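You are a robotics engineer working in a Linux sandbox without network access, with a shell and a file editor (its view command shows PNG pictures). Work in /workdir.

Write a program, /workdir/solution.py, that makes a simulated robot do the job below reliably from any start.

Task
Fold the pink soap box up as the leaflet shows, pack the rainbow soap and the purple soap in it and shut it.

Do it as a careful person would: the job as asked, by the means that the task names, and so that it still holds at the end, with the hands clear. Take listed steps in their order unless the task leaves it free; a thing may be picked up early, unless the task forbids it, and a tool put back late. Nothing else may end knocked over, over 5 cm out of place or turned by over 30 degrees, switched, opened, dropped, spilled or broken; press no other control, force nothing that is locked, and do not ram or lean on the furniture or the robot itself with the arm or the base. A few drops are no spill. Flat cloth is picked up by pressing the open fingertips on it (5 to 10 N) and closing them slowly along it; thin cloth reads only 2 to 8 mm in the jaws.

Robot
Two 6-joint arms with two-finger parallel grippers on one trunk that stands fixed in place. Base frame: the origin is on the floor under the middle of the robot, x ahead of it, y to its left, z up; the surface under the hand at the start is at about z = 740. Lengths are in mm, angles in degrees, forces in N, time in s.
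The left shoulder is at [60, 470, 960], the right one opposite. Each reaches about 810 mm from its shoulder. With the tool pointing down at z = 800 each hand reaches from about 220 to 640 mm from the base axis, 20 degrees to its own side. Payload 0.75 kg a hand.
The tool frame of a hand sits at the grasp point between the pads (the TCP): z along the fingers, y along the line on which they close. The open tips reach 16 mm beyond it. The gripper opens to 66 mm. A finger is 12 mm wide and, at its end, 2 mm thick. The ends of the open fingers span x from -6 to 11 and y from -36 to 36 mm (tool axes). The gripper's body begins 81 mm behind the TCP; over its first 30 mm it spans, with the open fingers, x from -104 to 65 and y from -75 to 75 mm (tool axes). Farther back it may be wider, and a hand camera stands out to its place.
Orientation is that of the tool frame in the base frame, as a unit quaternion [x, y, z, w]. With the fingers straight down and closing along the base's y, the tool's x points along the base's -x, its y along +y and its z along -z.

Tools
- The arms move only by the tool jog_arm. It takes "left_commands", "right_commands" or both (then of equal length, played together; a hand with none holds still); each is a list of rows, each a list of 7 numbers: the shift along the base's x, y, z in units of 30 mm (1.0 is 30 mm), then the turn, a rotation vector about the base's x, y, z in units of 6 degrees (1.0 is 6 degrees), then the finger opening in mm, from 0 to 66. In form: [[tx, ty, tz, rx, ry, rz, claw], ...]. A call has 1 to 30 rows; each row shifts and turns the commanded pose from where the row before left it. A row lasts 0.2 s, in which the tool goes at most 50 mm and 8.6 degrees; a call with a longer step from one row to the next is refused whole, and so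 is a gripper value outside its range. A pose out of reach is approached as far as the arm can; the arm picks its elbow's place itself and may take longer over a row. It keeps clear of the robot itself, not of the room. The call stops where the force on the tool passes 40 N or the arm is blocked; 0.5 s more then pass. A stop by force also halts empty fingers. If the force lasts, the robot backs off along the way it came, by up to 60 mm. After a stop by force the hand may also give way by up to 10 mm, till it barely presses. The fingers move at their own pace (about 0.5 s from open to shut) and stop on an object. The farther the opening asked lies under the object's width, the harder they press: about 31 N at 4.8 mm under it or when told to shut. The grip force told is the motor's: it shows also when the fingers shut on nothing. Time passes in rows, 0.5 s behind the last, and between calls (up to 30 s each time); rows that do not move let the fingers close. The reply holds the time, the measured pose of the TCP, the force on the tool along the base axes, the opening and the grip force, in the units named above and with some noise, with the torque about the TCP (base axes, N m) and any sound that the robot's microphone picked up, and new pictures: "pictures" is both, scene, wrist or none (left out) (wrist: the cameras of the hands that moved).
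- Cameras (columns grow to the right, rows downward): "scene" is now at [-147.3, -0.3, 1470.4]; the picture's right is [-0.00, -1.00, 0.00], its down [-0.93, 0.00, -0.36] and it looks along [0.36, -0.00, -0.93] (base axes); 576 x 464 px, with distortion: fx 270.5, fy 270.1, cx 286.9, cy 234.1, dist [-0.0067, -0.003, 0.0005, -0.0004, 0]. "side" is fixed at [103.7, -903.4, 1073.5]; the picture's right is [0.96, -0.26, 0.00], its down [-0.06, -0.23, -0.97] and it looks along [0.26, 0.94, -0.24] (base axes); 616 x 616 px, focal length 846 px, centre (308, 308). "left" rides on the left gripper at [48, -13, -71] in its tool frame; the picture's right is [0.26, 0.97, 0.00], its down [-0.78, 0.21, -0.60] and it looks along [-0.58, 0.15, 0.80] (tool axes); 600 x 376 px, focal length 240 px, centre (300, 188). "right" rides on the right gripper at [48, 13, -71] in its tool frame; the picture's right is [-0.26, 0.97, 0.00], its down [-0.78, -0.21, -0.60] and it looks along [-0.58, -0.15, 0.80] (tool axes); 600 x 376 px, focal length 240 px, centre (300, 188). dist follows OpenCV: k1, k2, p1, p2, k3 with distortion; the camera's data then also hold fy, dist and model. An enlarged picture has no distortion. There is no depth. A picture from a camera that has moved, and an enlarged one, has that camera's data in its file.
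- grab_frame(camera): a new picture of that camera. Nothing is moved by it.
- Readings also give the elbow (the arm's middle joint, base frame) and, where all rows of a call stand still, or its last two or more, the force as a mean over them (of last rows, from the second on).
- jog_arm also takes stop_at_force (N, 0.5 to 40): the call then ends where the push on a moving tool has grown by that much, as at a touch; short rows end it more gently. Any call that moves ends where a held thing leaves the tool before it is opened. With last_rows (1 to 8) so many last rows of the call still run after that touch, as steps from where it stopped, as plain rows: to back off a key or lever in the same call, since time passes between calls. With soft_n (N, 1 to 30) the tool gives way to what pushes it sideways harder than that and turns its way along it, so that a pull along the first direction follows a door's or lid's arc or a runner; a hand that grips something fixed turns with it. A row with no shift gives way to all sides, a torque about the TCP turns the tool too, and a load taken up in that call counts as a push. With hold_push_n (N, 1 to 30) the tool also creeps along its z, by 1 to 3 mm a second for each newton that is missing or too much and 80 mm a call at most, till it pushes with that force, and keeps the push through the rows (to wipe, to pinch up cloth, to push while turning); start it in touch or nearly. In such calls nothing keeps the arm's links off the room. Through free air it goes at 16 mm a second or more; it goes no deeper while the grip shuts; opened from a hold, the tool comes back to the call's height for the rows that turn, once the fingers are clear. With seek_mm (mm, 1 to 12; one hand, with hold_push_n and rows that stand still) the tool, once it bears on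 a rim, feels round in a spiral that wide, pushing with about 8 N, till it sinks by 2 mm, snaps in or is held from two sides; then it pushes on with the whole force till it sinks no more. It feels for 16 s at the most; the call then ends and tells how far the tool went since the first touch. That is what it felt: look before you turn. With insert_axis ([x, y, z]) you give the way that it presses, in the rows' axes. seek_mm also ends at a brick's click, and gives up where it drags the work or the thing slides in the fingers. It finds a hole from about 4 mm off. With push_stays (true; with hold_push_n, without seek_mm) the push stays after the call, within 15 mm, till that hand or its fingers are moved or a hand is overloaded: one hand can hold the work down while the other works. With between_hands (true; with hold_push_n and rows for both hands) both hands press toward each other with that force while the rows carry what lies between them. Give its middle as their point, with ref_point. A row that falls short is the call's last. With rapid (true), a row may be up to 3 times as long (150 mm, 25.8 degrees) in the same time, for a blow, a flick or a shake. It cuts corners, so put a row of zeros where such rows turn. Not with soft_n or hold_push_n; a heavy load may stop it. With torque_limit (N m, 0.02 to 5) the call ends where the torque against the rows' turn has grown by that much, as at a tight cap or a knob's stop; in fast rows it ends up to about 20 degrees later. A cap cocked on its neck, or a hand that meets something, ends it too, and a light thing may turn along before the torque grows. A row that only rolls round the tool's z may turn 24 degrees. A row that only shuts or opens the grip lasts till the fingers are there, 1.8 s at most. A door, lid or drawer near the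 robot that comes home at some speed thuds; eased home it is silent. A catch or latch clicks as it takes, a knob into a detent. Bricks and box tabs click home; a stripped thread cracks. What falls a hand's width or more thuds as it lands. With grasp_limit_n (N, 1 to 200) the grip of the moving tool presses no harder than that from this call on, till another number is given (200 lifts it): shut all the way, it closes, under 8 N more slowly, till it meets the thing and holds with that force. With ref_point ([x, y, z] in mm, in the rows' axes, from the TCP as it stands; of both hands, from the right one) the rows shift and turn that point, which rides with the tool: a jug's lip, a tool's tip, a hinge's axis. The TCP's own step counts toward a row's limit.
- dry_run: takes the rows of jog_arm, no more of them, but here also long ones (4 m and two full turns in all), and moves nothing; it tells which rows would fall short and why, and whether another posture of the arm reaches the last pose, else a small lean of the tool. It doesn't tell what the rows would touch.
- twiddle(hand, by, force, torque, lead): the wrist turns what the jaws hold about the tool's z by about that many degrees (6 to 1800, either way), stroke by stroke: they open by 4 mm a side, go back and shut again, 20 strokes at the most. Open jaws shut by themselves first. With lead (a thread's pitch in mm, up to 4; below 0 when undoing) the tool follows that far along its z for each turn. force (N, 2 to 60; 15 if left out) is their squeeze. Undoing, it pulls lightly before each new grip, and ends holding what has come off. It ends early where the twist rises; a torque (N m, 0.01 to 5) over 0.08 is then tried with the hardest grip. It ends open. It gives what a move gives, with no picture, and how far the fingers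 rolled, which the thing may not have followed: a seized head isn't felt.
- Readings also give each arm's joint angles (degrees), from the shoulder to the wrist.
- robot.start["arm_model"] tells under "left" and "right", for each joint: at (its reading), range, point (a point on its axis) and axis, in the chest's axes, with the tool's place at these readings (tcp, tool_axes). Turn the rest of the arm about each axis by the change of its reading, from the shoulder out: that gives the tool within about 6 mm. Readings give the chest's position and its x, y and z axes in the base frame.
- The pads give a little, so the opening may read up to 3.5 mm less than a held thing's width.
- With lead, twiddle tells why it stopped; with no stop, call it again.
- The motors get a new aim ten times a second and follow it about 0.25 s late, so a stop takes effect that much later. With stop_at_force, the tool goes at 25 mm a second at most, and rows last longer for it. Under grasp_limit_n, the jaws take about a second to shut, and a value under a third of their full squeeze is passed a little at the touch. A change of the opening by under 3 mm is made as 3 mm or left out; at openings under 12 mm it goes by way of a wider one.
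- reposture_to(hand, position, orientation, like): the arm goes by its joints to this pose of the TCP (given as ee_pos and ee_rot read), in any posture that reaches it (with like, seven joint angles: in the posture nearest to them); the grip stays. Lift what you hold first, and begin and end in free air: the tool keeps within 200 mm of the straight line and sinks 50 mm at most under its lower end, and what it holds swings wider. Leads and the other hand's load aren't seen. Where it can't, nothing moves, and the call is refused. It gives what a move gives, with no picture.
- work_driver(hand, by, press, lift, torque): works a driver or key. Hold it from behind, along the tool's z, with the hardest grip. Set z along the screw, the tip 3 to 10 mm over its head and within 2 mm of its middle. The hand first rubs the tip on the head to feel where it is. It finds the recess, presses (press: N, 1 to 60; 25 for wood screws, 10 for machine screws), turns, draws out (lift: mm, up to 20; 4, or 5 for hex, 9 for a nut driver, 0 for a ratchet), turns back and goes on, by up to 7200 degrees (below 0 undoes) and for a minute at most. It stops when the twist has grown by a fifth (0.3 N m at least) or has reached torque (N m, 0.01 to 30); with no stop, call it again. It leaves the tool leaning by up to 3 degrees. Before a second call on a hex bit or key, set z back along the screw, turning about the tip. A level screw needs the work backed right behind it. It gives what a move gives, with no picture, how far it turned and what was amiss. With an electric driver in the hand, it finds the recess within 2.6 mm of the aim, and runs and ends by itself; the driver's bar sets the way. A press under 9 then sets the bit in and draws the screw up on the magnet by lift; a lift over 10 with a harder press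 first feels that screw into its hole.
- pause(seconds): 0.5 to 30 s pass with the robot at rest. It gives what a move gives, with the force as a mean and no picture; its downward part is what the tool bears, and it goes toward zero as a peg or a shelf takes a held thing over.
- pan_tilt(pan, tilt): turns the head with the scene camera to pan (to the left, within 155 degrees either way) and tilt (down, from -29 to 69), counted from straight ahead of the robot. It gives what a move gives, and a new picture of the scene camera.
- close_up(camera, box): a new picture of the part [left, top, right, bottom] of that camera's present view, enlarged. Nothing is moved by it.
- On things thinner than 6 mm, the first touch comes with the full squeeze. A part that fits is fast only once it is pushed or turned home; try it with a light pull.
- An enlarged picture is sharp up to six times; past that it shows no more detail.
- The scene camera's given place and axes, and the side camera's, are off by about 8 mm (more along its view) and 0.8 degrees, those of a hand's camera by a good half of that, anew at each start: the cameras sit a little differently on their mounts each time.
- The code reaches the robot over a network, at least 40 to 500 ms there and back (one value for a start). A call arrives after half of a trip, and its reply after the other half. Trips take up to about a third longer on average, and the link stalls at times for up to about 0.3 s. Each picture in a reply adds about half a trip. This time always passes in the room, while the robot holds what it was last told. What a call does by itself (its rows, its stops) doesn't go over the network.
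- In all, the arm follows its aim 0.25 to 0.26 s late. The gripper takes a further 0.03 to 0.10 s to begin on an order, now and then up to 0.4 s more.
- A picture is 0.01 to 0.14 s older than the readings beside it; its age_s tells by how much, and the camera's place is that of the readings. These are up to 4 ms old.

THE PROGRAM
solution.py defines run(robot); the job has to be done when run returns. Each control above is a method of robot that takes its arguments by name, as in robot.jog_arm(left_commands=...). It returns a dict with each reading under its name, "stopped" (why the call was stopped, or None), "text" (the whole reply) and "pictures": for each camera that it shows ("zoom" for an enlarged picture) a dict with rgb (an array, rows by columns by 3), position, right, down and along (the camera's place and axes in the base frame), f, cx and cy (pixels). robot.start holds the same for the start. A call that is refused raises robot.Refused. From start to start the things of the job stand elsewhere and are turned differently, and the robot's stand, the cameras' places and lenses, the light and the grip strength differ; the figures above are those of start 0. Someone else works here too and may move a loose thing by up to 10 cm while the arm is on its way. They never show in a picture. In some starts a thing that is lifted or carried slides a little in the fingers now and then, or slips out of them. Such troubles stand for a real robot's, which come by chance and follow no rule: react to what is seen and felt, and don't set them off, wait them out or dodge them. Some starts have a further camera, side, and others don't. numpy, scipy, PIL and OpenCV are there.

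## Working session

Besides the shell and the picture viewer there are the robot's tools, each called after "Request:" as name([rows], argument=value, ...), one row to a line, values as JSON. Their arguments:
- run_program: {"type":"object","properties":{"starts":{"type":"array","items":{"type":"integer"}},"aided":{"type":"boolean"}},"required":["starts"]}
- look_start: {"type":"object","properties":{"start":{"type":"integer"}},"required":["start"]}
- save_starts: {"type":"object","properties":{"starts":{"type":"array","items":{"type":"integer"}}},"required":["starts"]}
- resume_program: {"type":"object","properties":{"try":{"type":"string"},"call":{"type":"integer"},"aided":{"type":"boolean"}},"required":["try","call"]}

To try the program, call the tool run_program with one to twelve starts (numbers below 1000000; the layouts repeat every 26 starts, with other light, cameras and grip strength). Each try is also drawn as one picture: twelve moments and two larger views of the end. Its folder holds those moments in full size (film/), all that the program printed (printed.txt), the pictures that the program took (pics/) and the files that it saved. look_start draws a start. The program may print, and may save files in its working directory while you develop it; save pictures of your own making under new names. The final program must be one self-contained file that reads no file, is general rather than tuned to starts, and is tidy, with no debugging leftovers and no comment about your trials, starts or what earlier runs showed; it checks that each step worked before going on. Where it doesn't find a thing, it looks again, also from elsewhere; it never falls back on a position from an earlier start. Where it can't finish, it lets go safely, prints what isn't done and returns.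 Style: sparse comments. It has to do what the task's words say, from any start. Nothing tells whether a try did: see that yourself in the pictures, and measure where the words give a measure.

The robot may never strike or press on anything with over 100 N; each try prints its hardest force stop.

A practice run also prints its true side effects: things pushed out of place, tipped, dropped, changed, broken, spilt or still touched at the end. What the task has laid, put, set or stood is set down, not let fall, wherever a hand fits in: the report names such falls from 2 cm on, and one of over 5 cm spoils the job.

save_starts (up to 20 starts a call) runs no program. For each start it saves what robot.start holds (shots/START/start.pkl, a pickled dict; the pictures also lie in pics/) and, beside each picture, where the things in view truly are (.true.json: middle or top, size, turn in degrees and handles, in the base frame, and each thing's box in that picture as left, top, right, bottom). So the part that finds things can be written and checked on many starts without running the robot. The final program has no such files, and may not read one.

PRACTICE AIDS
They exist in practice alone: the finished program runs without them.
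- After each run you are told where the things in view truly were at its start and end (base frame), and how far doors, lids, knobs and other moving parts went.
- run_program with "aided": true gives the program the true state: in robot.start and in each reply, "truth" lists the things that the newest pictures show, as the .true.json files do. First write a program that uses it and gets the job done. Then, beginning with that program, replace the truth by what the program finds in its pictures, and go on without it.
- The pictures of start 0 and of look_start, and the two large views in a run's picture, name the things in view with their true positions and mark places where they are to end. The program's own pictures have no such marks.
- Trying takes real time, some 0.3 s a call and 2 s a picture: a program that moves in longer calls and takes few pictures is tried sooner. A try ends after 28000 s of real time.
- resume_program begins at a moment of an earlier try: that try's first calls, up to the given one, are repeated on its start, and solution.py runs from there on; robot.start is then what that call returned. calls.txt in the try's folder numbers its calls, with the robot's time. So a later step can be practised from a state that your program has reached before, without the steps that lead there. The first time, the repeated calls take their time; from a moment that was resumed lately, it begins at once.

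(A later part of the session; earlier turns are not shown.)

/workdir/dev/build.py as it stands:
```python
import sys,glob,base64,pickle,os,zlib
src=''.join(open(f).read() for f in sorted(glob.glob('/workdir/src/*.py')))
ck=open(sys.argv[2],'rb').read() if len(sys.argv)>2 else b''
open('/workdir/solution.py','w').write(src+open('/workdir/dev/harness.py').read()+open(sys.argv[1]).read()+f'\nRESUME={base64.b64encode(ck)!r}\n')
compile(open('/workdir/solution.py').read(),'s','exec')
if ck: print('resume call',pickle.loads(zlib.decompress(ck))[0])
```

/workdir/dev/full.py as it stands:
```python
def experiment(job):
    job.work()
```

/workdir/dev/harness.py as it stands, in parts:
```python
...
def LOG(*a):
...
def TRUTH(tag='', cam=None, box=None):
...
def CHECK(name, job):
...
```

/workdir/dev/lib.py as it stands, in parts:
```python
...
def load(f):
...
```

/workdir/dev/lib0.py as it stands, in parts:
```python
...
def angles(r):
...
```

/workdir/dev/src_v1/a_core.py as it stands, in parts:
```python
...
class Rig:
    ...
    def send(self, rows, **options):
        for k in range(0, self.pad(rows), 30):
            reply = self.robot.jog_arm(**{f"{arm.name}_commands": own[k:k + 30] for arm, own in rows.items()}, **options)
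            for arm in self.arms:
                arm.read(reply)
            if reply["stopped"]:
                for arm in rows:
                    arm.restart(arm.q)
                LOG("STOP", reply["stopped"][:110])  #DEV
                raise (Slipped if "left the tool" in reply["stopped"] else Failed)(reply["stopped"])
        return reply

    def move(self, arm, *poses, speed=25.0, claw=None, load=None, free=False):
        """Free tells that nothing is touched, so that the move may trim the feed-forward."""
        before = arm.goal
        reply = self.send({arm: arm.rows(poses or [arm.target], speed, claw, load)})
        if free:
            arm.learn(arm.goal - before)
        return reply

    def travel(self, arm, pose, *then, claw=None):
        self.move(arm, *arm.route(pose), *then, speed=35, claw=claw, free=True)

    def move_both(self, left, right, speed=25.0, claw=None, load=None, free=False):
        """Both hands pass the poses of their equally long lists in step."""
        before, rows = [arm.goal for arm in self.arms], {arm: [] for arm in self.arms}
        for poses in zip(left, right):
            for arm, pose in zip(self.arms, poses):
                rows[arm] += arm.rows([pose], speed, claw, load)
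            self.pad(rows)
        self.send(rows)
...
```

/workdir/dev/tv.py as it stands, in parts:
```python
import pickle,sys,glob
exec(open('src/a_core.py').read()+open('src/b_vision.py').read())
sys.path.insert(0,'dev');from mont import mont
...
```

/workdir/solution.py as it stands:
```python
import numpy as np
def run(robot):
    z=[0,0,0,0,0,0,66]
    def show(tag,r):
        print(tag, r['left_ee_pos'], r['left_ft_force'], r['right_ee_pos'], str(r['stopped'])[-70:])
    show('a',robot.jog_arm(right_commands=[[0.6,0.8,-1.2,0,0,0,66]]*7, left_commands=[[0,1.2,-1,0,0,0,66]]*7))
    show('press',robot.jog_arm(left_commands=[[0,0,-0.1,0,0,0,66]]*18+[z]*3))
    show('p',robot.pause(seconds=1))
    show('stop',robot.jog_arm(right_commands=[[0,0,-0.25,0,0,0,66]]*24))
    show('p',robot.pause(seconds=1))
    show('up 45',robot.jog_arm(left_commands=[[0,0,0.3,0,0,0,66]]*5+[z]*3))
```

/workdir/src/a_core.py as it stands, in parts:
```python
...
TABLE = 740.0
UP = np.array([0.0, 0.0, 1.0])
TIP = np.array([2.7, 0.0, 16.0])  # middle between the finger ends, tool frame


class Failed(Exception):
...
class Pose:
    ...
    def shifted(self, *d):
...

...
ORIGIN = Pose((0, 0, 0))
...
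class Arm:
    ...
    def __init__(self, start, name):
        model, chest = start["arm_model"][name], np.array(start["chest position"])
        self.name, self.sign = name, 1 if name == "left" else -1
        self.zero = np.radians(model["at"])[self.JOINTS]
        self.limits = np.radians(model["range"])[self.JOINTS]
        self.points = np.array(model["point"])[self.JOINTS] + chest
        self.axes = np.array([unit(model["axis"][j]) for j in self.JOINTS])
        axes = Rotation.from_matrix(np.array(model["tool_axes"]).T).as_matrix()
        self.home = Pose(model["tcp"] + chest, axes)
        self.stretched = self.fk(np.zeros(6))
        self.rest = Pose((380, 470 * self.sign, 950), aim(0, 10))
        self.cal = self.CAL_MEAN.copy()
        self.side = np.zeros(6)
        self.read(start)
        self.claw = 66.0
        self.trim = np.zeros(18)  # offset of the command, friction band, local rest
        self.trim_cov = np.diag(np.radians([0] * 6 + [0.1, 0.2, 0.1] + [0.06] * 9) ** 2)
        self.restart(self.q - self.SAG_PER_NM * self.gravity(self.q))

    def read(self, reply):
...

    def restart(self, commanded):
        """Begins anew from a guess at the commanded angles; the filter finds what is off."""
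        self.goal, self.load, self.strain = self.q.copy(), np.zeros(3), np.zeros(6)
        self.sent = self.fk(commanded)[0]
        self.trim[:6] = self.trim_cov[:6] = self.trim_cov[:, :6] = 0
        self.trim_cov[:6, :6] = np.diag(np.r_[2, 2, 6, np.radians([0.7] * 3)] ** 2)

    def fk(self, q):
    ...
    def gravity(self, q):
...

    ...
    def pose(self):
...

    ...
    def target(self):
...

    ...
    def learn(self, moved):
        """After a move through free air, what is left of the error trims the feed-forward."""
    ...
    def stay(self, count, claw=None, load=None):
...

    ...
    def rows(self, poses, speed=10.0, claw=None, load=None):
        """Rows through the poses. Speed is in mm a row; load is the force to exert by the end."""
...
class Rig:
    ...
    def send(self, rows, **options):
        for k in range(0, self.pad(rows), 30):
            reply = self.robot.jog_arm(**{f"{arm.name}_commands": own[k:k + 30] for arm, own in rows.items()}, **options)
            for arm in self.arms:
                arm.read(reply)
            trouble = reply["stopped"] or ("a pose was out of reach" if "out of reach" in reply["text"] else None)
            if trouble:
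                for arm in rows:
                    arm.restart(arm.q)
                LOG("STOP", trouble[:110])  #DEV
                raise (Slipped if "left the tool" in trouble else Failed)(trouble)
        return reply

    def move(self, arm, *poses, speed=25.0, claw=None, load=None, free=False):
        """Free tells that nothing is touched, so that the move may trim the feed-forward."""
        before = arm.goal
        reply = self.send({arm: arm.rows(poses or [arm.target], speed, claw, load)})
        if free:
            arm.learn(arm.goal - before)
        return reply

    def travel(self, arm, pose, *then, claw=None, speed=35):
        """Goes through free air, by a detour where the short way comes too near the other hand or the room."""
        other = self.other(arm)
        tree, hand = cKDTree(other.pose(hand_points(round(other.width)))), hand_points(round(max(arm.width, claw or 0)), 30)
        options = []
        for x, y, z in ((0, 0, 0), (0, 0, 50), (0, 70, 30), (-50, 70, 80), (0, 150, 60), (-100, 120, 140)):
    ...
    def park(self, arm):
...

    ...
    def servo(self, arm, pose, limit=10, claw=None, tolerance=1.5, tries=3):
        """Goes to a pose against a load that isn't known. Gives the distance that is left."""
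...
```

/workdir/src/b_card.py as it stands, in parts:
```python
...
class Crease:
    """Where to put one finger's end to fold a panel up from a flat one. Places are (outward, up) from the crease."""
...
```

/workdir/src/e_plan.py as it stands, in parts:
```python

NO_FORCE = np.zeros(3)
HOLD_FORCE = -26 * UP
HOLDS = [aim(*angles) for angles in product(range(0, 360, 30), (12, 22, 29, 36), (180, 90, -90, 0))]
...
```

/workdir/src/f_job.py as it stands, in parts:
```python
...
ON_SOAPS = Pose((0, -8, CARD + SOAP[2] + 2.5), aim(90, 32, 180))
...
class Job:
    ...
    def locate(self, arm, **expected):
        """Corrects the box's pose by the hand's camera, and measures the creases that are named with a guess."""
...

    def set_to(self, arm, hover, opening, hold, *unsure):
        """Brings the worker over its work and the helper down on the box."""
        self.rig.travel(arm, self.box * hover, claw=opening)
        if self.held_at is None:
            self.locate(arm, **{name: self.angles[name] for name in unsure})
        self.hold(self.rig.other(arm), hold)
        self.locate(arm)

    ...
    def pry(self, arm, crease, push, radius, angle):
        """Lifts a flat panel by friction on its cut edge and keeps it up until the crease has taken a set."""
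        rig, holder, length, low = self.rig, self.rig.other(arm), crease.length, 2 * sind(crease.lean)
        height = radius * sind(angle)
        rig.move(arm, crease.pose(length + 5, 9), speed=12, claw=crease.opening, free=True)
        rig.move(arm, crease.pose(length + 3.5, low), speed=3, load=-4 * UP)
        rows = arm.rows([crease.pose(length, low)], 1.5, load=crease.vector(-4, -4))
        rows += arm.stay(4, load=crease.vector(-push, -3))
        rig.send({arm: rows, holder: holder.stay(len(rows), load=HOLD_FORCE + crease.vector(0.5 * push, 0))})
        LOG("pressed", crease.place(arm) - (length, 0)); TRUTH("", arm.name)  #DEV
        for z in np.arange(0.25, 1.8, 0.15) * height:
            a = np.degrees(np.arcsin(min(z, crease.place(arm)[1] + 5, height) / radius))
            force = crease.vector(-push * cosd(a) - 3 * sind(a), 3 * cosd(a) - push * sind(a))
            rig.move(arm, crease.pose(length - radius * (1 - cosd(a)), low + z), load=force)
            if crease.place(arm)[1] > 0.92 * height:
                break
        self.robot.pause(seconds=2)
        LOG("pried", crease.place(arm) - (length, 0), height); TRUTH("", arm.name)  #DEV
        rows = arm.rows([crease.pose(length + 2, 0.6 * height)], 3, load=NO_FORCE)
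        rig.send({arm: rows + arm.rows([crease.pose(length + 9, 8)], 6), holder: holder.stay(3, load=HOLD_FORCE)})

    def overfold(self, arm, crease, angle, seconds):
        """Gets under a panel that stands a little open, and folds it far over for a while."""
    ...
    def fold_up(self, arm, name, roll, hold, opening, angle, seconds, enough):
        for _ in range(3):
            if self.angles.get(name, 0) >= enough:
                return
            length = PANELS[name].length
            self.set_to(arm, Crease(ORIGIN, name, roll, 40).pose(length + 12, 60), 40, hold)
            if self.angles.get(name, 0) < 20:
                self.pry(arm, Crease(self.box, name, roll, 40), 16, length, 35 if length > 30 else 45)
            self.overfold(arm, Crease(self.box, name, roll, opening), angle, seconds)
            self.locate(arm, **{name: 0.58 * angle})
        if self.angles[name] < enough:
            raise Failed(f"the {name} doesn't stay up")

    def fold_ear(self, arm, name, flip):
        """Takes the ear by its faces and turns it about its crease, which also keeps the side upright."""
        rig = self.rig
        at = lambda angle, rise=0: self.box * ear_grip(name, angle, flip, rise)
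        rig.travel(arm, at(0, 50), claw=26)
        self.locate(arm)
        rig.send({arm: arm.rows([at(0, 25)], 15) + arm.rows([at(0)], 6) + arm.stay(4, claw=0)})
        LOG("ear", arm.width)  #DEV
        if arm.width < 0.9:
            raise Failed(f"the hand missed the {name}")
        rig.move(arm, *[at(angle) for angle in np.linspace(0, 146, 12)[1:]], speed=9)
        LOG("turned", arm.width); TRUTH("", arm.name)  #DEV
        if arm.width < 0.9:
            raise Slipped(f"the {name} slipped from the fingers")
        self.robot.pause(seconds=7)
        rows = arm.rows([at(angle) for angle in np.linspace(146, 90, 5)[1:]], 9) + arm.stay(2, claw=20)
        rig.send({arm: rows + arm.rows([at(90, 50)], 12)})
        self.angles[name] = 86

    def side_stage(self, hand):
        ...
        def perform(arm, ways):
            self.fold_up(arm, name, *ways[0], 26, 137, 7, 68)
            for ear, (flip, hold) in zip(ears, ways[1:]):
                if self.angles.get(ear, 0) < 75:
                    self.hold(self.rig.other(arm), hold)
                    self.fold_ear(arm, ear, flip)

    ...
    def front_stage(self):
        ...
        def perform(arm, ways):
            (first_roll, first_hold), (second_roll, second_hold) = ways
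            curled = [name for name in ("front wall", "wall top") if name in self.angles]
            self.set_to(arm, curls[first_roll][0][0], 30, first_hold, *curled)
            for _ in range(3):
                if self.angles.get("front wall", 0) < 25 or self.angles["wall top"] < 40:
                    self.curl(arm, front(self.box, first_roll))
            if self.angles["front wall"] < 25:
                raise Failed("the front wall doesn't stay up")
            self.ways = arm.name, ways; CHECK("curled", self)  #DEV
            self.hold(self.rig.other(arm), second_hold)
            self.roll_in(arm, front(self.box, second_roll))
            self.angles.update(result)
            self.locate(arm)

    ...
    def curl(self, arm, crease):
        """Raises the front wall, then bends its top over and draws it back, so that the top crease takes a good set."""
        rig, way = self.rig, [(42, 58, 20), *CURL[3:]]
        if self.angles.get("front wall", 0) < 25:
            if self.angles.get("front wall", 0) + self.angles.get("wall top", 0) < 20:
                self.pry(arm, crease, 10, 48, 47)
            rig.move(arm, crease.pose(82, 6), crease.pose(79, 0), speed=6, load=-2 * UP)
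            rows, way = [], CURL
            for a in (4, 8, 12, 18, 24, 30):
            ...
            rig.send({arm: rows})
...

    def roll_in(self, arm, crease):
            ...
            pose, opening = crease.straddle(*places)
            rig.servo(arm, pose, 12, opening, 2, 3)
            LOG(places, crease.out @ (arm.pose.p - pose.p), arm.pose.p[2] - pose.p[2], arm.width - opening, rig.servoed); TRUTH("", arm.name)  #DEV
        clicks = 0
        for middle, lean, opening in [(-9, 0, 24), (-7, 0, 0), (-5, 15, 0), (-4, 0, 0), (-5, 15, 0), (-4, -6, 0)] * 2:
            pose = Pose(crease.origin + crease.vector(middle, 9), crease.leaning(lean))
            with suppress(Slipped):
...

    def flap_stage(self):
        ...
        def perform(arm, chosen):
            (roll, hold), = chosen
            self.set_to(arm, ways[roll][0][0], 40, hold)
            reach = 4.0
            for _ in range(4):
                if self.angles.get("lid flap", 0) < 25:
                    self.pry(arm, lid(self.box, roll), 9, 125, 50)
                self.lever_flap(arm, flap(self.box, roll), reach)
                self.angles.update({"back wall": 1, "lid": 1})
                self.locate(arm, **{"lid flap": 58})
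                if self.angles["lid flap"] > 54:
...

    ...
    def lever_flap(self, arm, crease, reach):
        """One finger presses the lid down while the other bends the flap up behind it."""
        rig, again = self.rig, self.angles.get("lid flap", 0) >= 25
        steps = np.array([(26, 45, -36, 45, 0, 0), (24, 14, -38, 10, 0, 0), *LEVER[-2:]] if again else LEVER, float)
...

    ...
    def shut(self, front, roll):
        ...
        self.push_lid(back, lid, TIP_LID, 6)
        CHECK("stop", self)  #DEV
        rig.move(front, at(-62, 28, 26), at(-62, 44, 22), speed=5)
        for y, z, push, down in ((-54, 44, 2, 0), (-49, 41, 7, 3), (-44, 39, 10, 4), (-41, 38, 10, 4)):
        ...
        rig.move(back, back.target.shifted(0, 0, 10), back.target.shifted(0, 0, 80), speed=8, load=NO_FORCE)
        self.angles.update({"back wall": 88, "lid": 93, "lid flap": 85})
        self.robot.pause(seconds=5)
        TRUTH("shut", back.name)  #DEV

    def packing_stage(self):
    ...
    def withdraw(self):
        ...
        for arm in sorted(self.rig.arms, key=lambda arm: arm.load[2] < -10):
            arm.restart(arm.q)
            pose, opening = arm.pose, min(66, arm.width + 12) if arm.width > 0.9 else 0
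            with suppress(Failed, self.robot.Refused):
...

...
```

View /workdir/runs/067_start9/film.png

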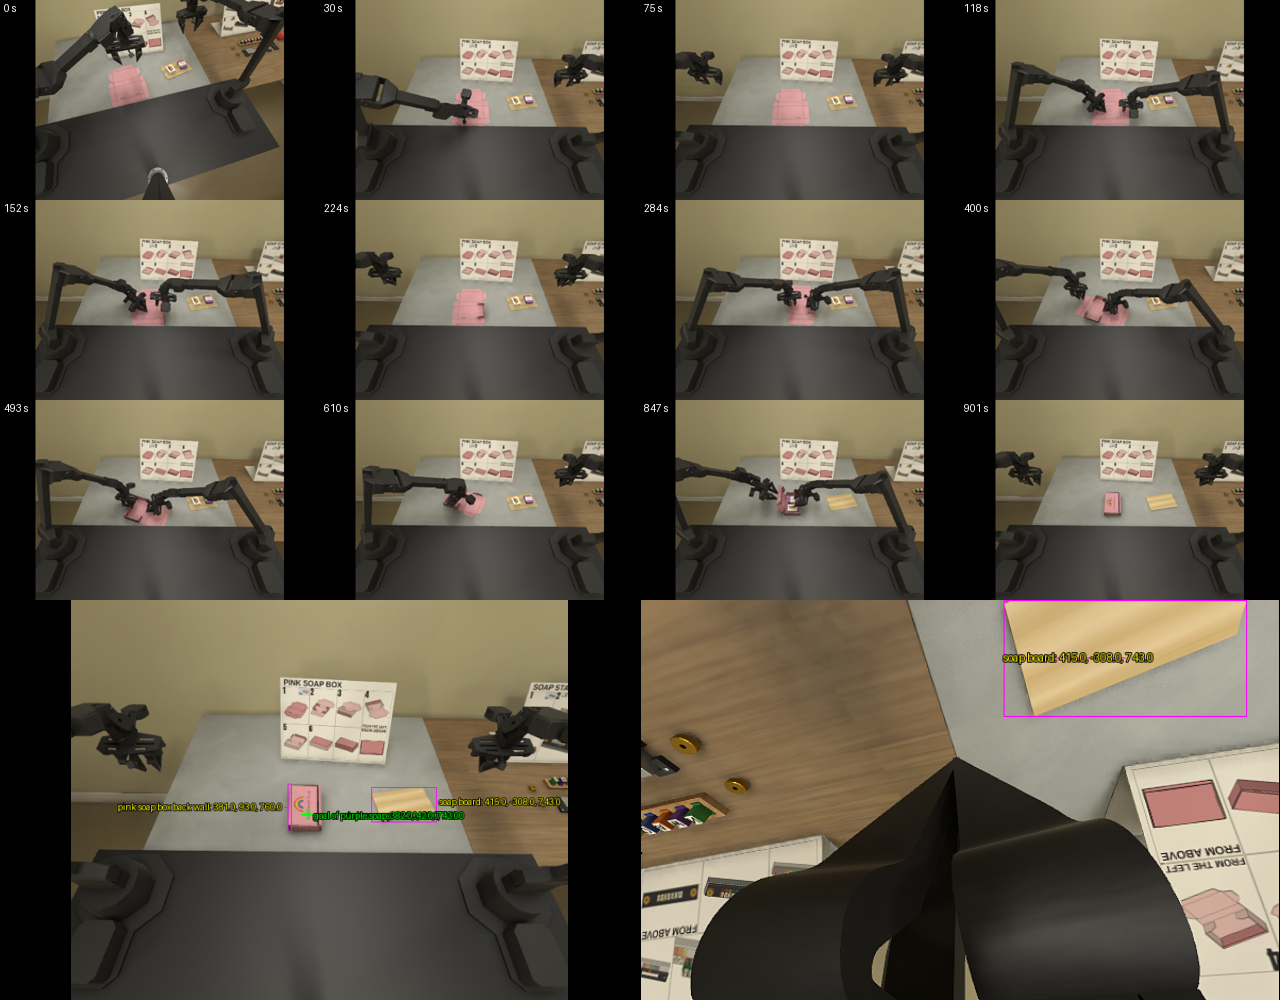

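```bash
cd /workdir; cp -r src dev/src_v2; python3 - <<'EOF'
import re
def sub(f,a,b):
    s=open(f).read(); assert s.count(a)==1,(a,s.count(a)); open(f,'w').write(s.replace(a,b))
A='src/a_core.py'; F='src/f_job.py'
sub(A,'''        self.restart(self.q - self.SAG_PER_NM * self.gravity(self.q))
''','''        self.give_in()
        self.guess_command()
''')
sub(A,'''    def restart(self, commanded):
        """Begins anew from a guess at the commanded angles; the filter finds what is off."""
        self.goal, self.load, self.strain = self.q.copy(), np.zeros(3), np.zeros(6)
        self.sent = self.fk(commanded)[0]
        self.trim[:6]''','''    def give_in(self):
        self.goal, self.load, self.strain = self.q.copy(), NO_FORCE, np.zeros(6)

    def guess_command(self):
        """Where the robot's commanded pose isn't known, the filter has to find what is off."""
        self.sent = self.fk(self.q - self.SAG_PER_NM * self.gravity(self.q))[0]
        self.trim[:6]''')
sub(A,'''UP = np.array([0.0, 0.0, 1.0])
''','''UP = np.array([0.0, 0.0, 1.0])
NO_FORCE = np.zeros(3)
''')
sub('src/e_plan.py','NO_FORCE = np.zeros(3)\n','')
sub(A,'''            trouble = reply["stopped"] or ("a pose was out of reach" if "out of reach" in reply["text"] else None)
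            if trouble:
                for arm in rows:
                    arm.restart(arm.q)
                LOG("STOP", trouble[:110])  #DEV
                raise (Slipped if "left the tool" in trouble else Failed)(trouble)
        return reply
''','''            if reply["stopped"]:
                LOG("STOP", reply["stopped"][:90], "now the measured" in reply["stopped"])  #DEV
                self.after_stop(rows)
                raise (Slipped if "left the tool" in reply["stopped"] else Failed)(reply["stopped"])
            if "out of reach" in reply["text"]:
                LOG("REACH", [l[:200] for l in reply["text"].split("\\n") if "out of reach" in l])  #DEV
                for arm in rows:
                    arm.give_in()
                    if f"{arm.name} hand out of reach" in reply["text"]:
                        arm.guess_command()
                raise Failed("a pose was out of reach")
        return reply

    def after_stop(self, moved):
        """A stop sets the command of both arms to where they are. An arm that was only pressing presses again."""
        for arm in self.arms:
            arm.sent = arm.fk(arm.q)[0]
            if arm in moved:
                arm.give_in()
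        for arm in self.arms:
            if arm.load.any():
                load, arm.load = arm.load, NO_FORCE
                self.send({arm: arm.stay(4, load=load)})
''')
sub(A,'''        if free:
            arm.learn(arm.goal - before)
        return reply
''','''        if free:
            lag = np.linalg.norm(arm.pose.p - arm.target.p)
            if lag > 7: LOG("LAG", arm.name, arm.pose.p - arm.target.p)  #DEV
            if lag > 25:
                arm.give_in()
                arm.guess_command()
                raise Failed(f"the {arm.name} hand is held up")
            arm.learn(arm.goal - before)
''')
sub(F,'''            arm.restart(arm.q)
            pose, opening''','''            arm.give_in()
            pose, opening''')
# panels
sub(F,'''        for z in np.arange(0.25, 1.8, 0.15) * height:''','''        for z in np.arange(0.25, 2.3, 0.15) * height:''')
sub(F,'''        for _ in range(3):
            if self.angles.get(name, 0) >= enough:
                return
            length = PANELS[name].length
            self.set_to(arm, Crease(ORIGIN, name, roll, 40).pose(length + 12, 60), 40, hold)
            if self.angles.get(name, 0) < 20:
                self.pry(arm, Crease(self.box, name, roll, 40), 16, length, 35 if length > 30 else 45)
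            self.overfold(arm, Crease(self.box, name, roll, opening), angle, seconds)
            self.locate(arm, **{name: 0.58 * angle})
        if self.angles[name] < enough:
            raise Failed(f"the {name} doesn't stay up")
''','''        length = PANELS[name].length
        for attempt in range(4):
            self.set_to(arm, Crease(ORIGIN, name, roll, 40).pose(length + 12, 60), 40, hold, name)
            if self.angles.setdefault(name, 0) < 35:
                self.pry(arm, Crease(self.box, name, roll, 40), 16, length, 35 if length > 30 else 45)
            self.overfold(arm, Crease(self.box, name, roll, opening), angle + 3 * attempt, seconds)
            self.locate(arm, **{name: 0.58 * angle})
            if self.angles[name] >= enough - attempt:
                return
        raise Failed(f"the {name} doesn't stay up")
''')
sub(F,'''    def set_to(self, arm, hover, opening, hold, *unsure):
        """Brings the worker over its work and the helper down on the box."""
        self.rig.travel(arm, self.box * hover, claw=opening)
        if self.held_at is None:
            self.locate(arm, **{name: self.angles[name] for name in unsure})
''','''    def set_to(self, arm, hover, opening, hold, *creases):
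        """Brings the worker over its work and the helper down on the box. Measures creases that were begun before."""
        self.rig.travel(arm, self.box * hover, claw=opening)
        if self.held_at is None:
            self.locate(arm, **{name: self.angles[name] for name in creases if name in self.angles})
''')
sub(F,'''            curled = [name for name in ("front wall", "wall top") if name in self.angles]
            self.set_to(arm, curls[first_roll][0][0], 30, first_hold, *curled)
''','''            self.set_to(arm, curls[first_roll][0][0], 30, first_hold, "front wall", "wall top")
            self.angles = {"front wall": 0, "wall top": 0, **self.angles}
''')
sub(F,'''                if self.angles.get("front wall", 0) < 25 or self.angles["wall top"] < 40:''','''                if self.angles["front wall"] < 25 or self.angles["wall top"] < 40:''')
sub(F,'''        if self.angles.get("front wall", 0) < 25:
            if self.angles.get("front wall", 0) + self.angles.get("wall top", 0) < 20:''','''        if self.angles["front wall"] < 25:
            if self.angles["front wall"] + self.angles["wall top"] < 20:''')
sub(F,'''            self.fold_up(arm, name, *ways[0], 26, 137, 7, 68)
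''','''            if not any(ear in self.angles for ear in ears):
                self.fold_up(arm, name, *ways[0], 26, 137, 7, 76)
''')
sub(F,'''        rig.travel(arm, at(0, 50), claw=26)
        self.locate(arm)
        rig.send({arm: arm.rows([at(0, 25)], 15) + arm.rows([at(0)], 6) + arm.stay(4, claw=0)})
''','''        rig.travel(arm, at(self.angles.get(name, 0), 50), claw=26)
        self.locate(arm, **{name: self.angles[name]} if name in self.angles else {})
        start = self.angles.setdefault(name, 0)
        rig.send({arm: arm.rows([at(start, 50), at(start, 25)], 15) + arm.rows([at(start)], 6) + arm.stay(4, claw=0)})
''')
sub(F,'''np.linspace(0, 146, 12)[1:]''','''np.linspace(start, 146, 12)[1:]''')
sub(F,'''            rig.servo(arm, pose, 12, opening, 2, 3)
''','''            miss = rig.servo(arm, pose, 12, opening, 2, 3)
''')
sub(F,'''rig.servoed); TRUTH("", arm.name)  #DEV
''','''rig.servoed); TRUTH("", arm.name)  #DEV
            if miss > 11:
                raise Failed("the front wall jams")
''')
sub(F,'(-4, -6, 0)] * 2:','(-4, -6, 0)] * 3:')
sub(F,'''            self.set_to(arm, ways[roll][0][0], 40, hold)
            reach = 4.0
            for _ in range(4):
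                if self.angles.get("lid flap", 0) < 25:''','''            self.set_to(arm, ways[roll][0][0], 40, hold, "lid flap")
            reach = 4.0
            for _ in range(4):
                if self.angles.setdefault("lid flap", 0) < 25:''')
sub(F,'''                self.angles.update({"back wall": 1, "lid": 1})
''','''                self.angles.update({"back wall": 6, "lid": 8})
''')
sub(F,'''again = self.rig, self.angles.get("lid flap", 0) >= 25''','''again = self.rig, self.angles["lid flap"] >= 25''')
sub(F,'''        CHECK("stop", self)  #DEV
''','')
sub(F,'''        self.angles.update({"back wall": 88, "lid": 93, "lid flap": 85})
        self.robot.pause(seconds=5)
        TRUTH("shut", back.name)  #DEV
''','''        self.angles.update({"back wall": 87, "lid": 95, "lid flap": 84})
        self.robot.pause(seconds=5)
        rig.park(back)
        rig.travel(front, box * ON_SOAPS.shifted(0, -30, 110))
        self.locate(front, lid=95)
''')
EOF
grep -n "restart" src/*.py; python3 dev/build.py dev/full.py; grep -n "'short', 'itself'" -B2 -A2 dev/harness.py
```

```text
18-            if name == 'jog_arm':
19-                L = [l[:200] for l in r['text'].split('\n') if not l.startswith(('left','right','t:','chest','head'))]
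20:                if any(w in l for l in L for w in ('short', 'itself', 'reach', 'clear', 'heard')): LOG('TEXT', L[:3])
21-            return r
22-        return call
```

```bash
cd /workdir; python3 - <<'EOF'
def sub(f,a,b):
    s=open(f).read(); assert s.count(a)==1,(a,s.count(a)); open(f,'w').write(s.replace(a,b))
A='src/a_core.py'
sub(A,'''    def guess_command(self):
        """Where the robot's commanded pose isn't known, the filter has to find what is off."""
        self.sent = self.fk(self.q - self.SAG_PER_NM * self.gravity(self.q))[0]
''','''    def guess_command(self, sagged=True):
        """Takes the robot's commanded pose from the readings; the filter finds what is off."""
        self.sent = self.fk(self.q - sagged * self.SAG_PER_NM * self.gravity(self.q))[0]
''')
sub(A,'''            arm.sent = arm.fk(arm.q)[0]
            if arm in moved:''','''            arm.guess_command(sagged=False)
            if arm in moved:''')
EOF
python3 dev/build.py dev/full.py
```

```text
(no output)
```

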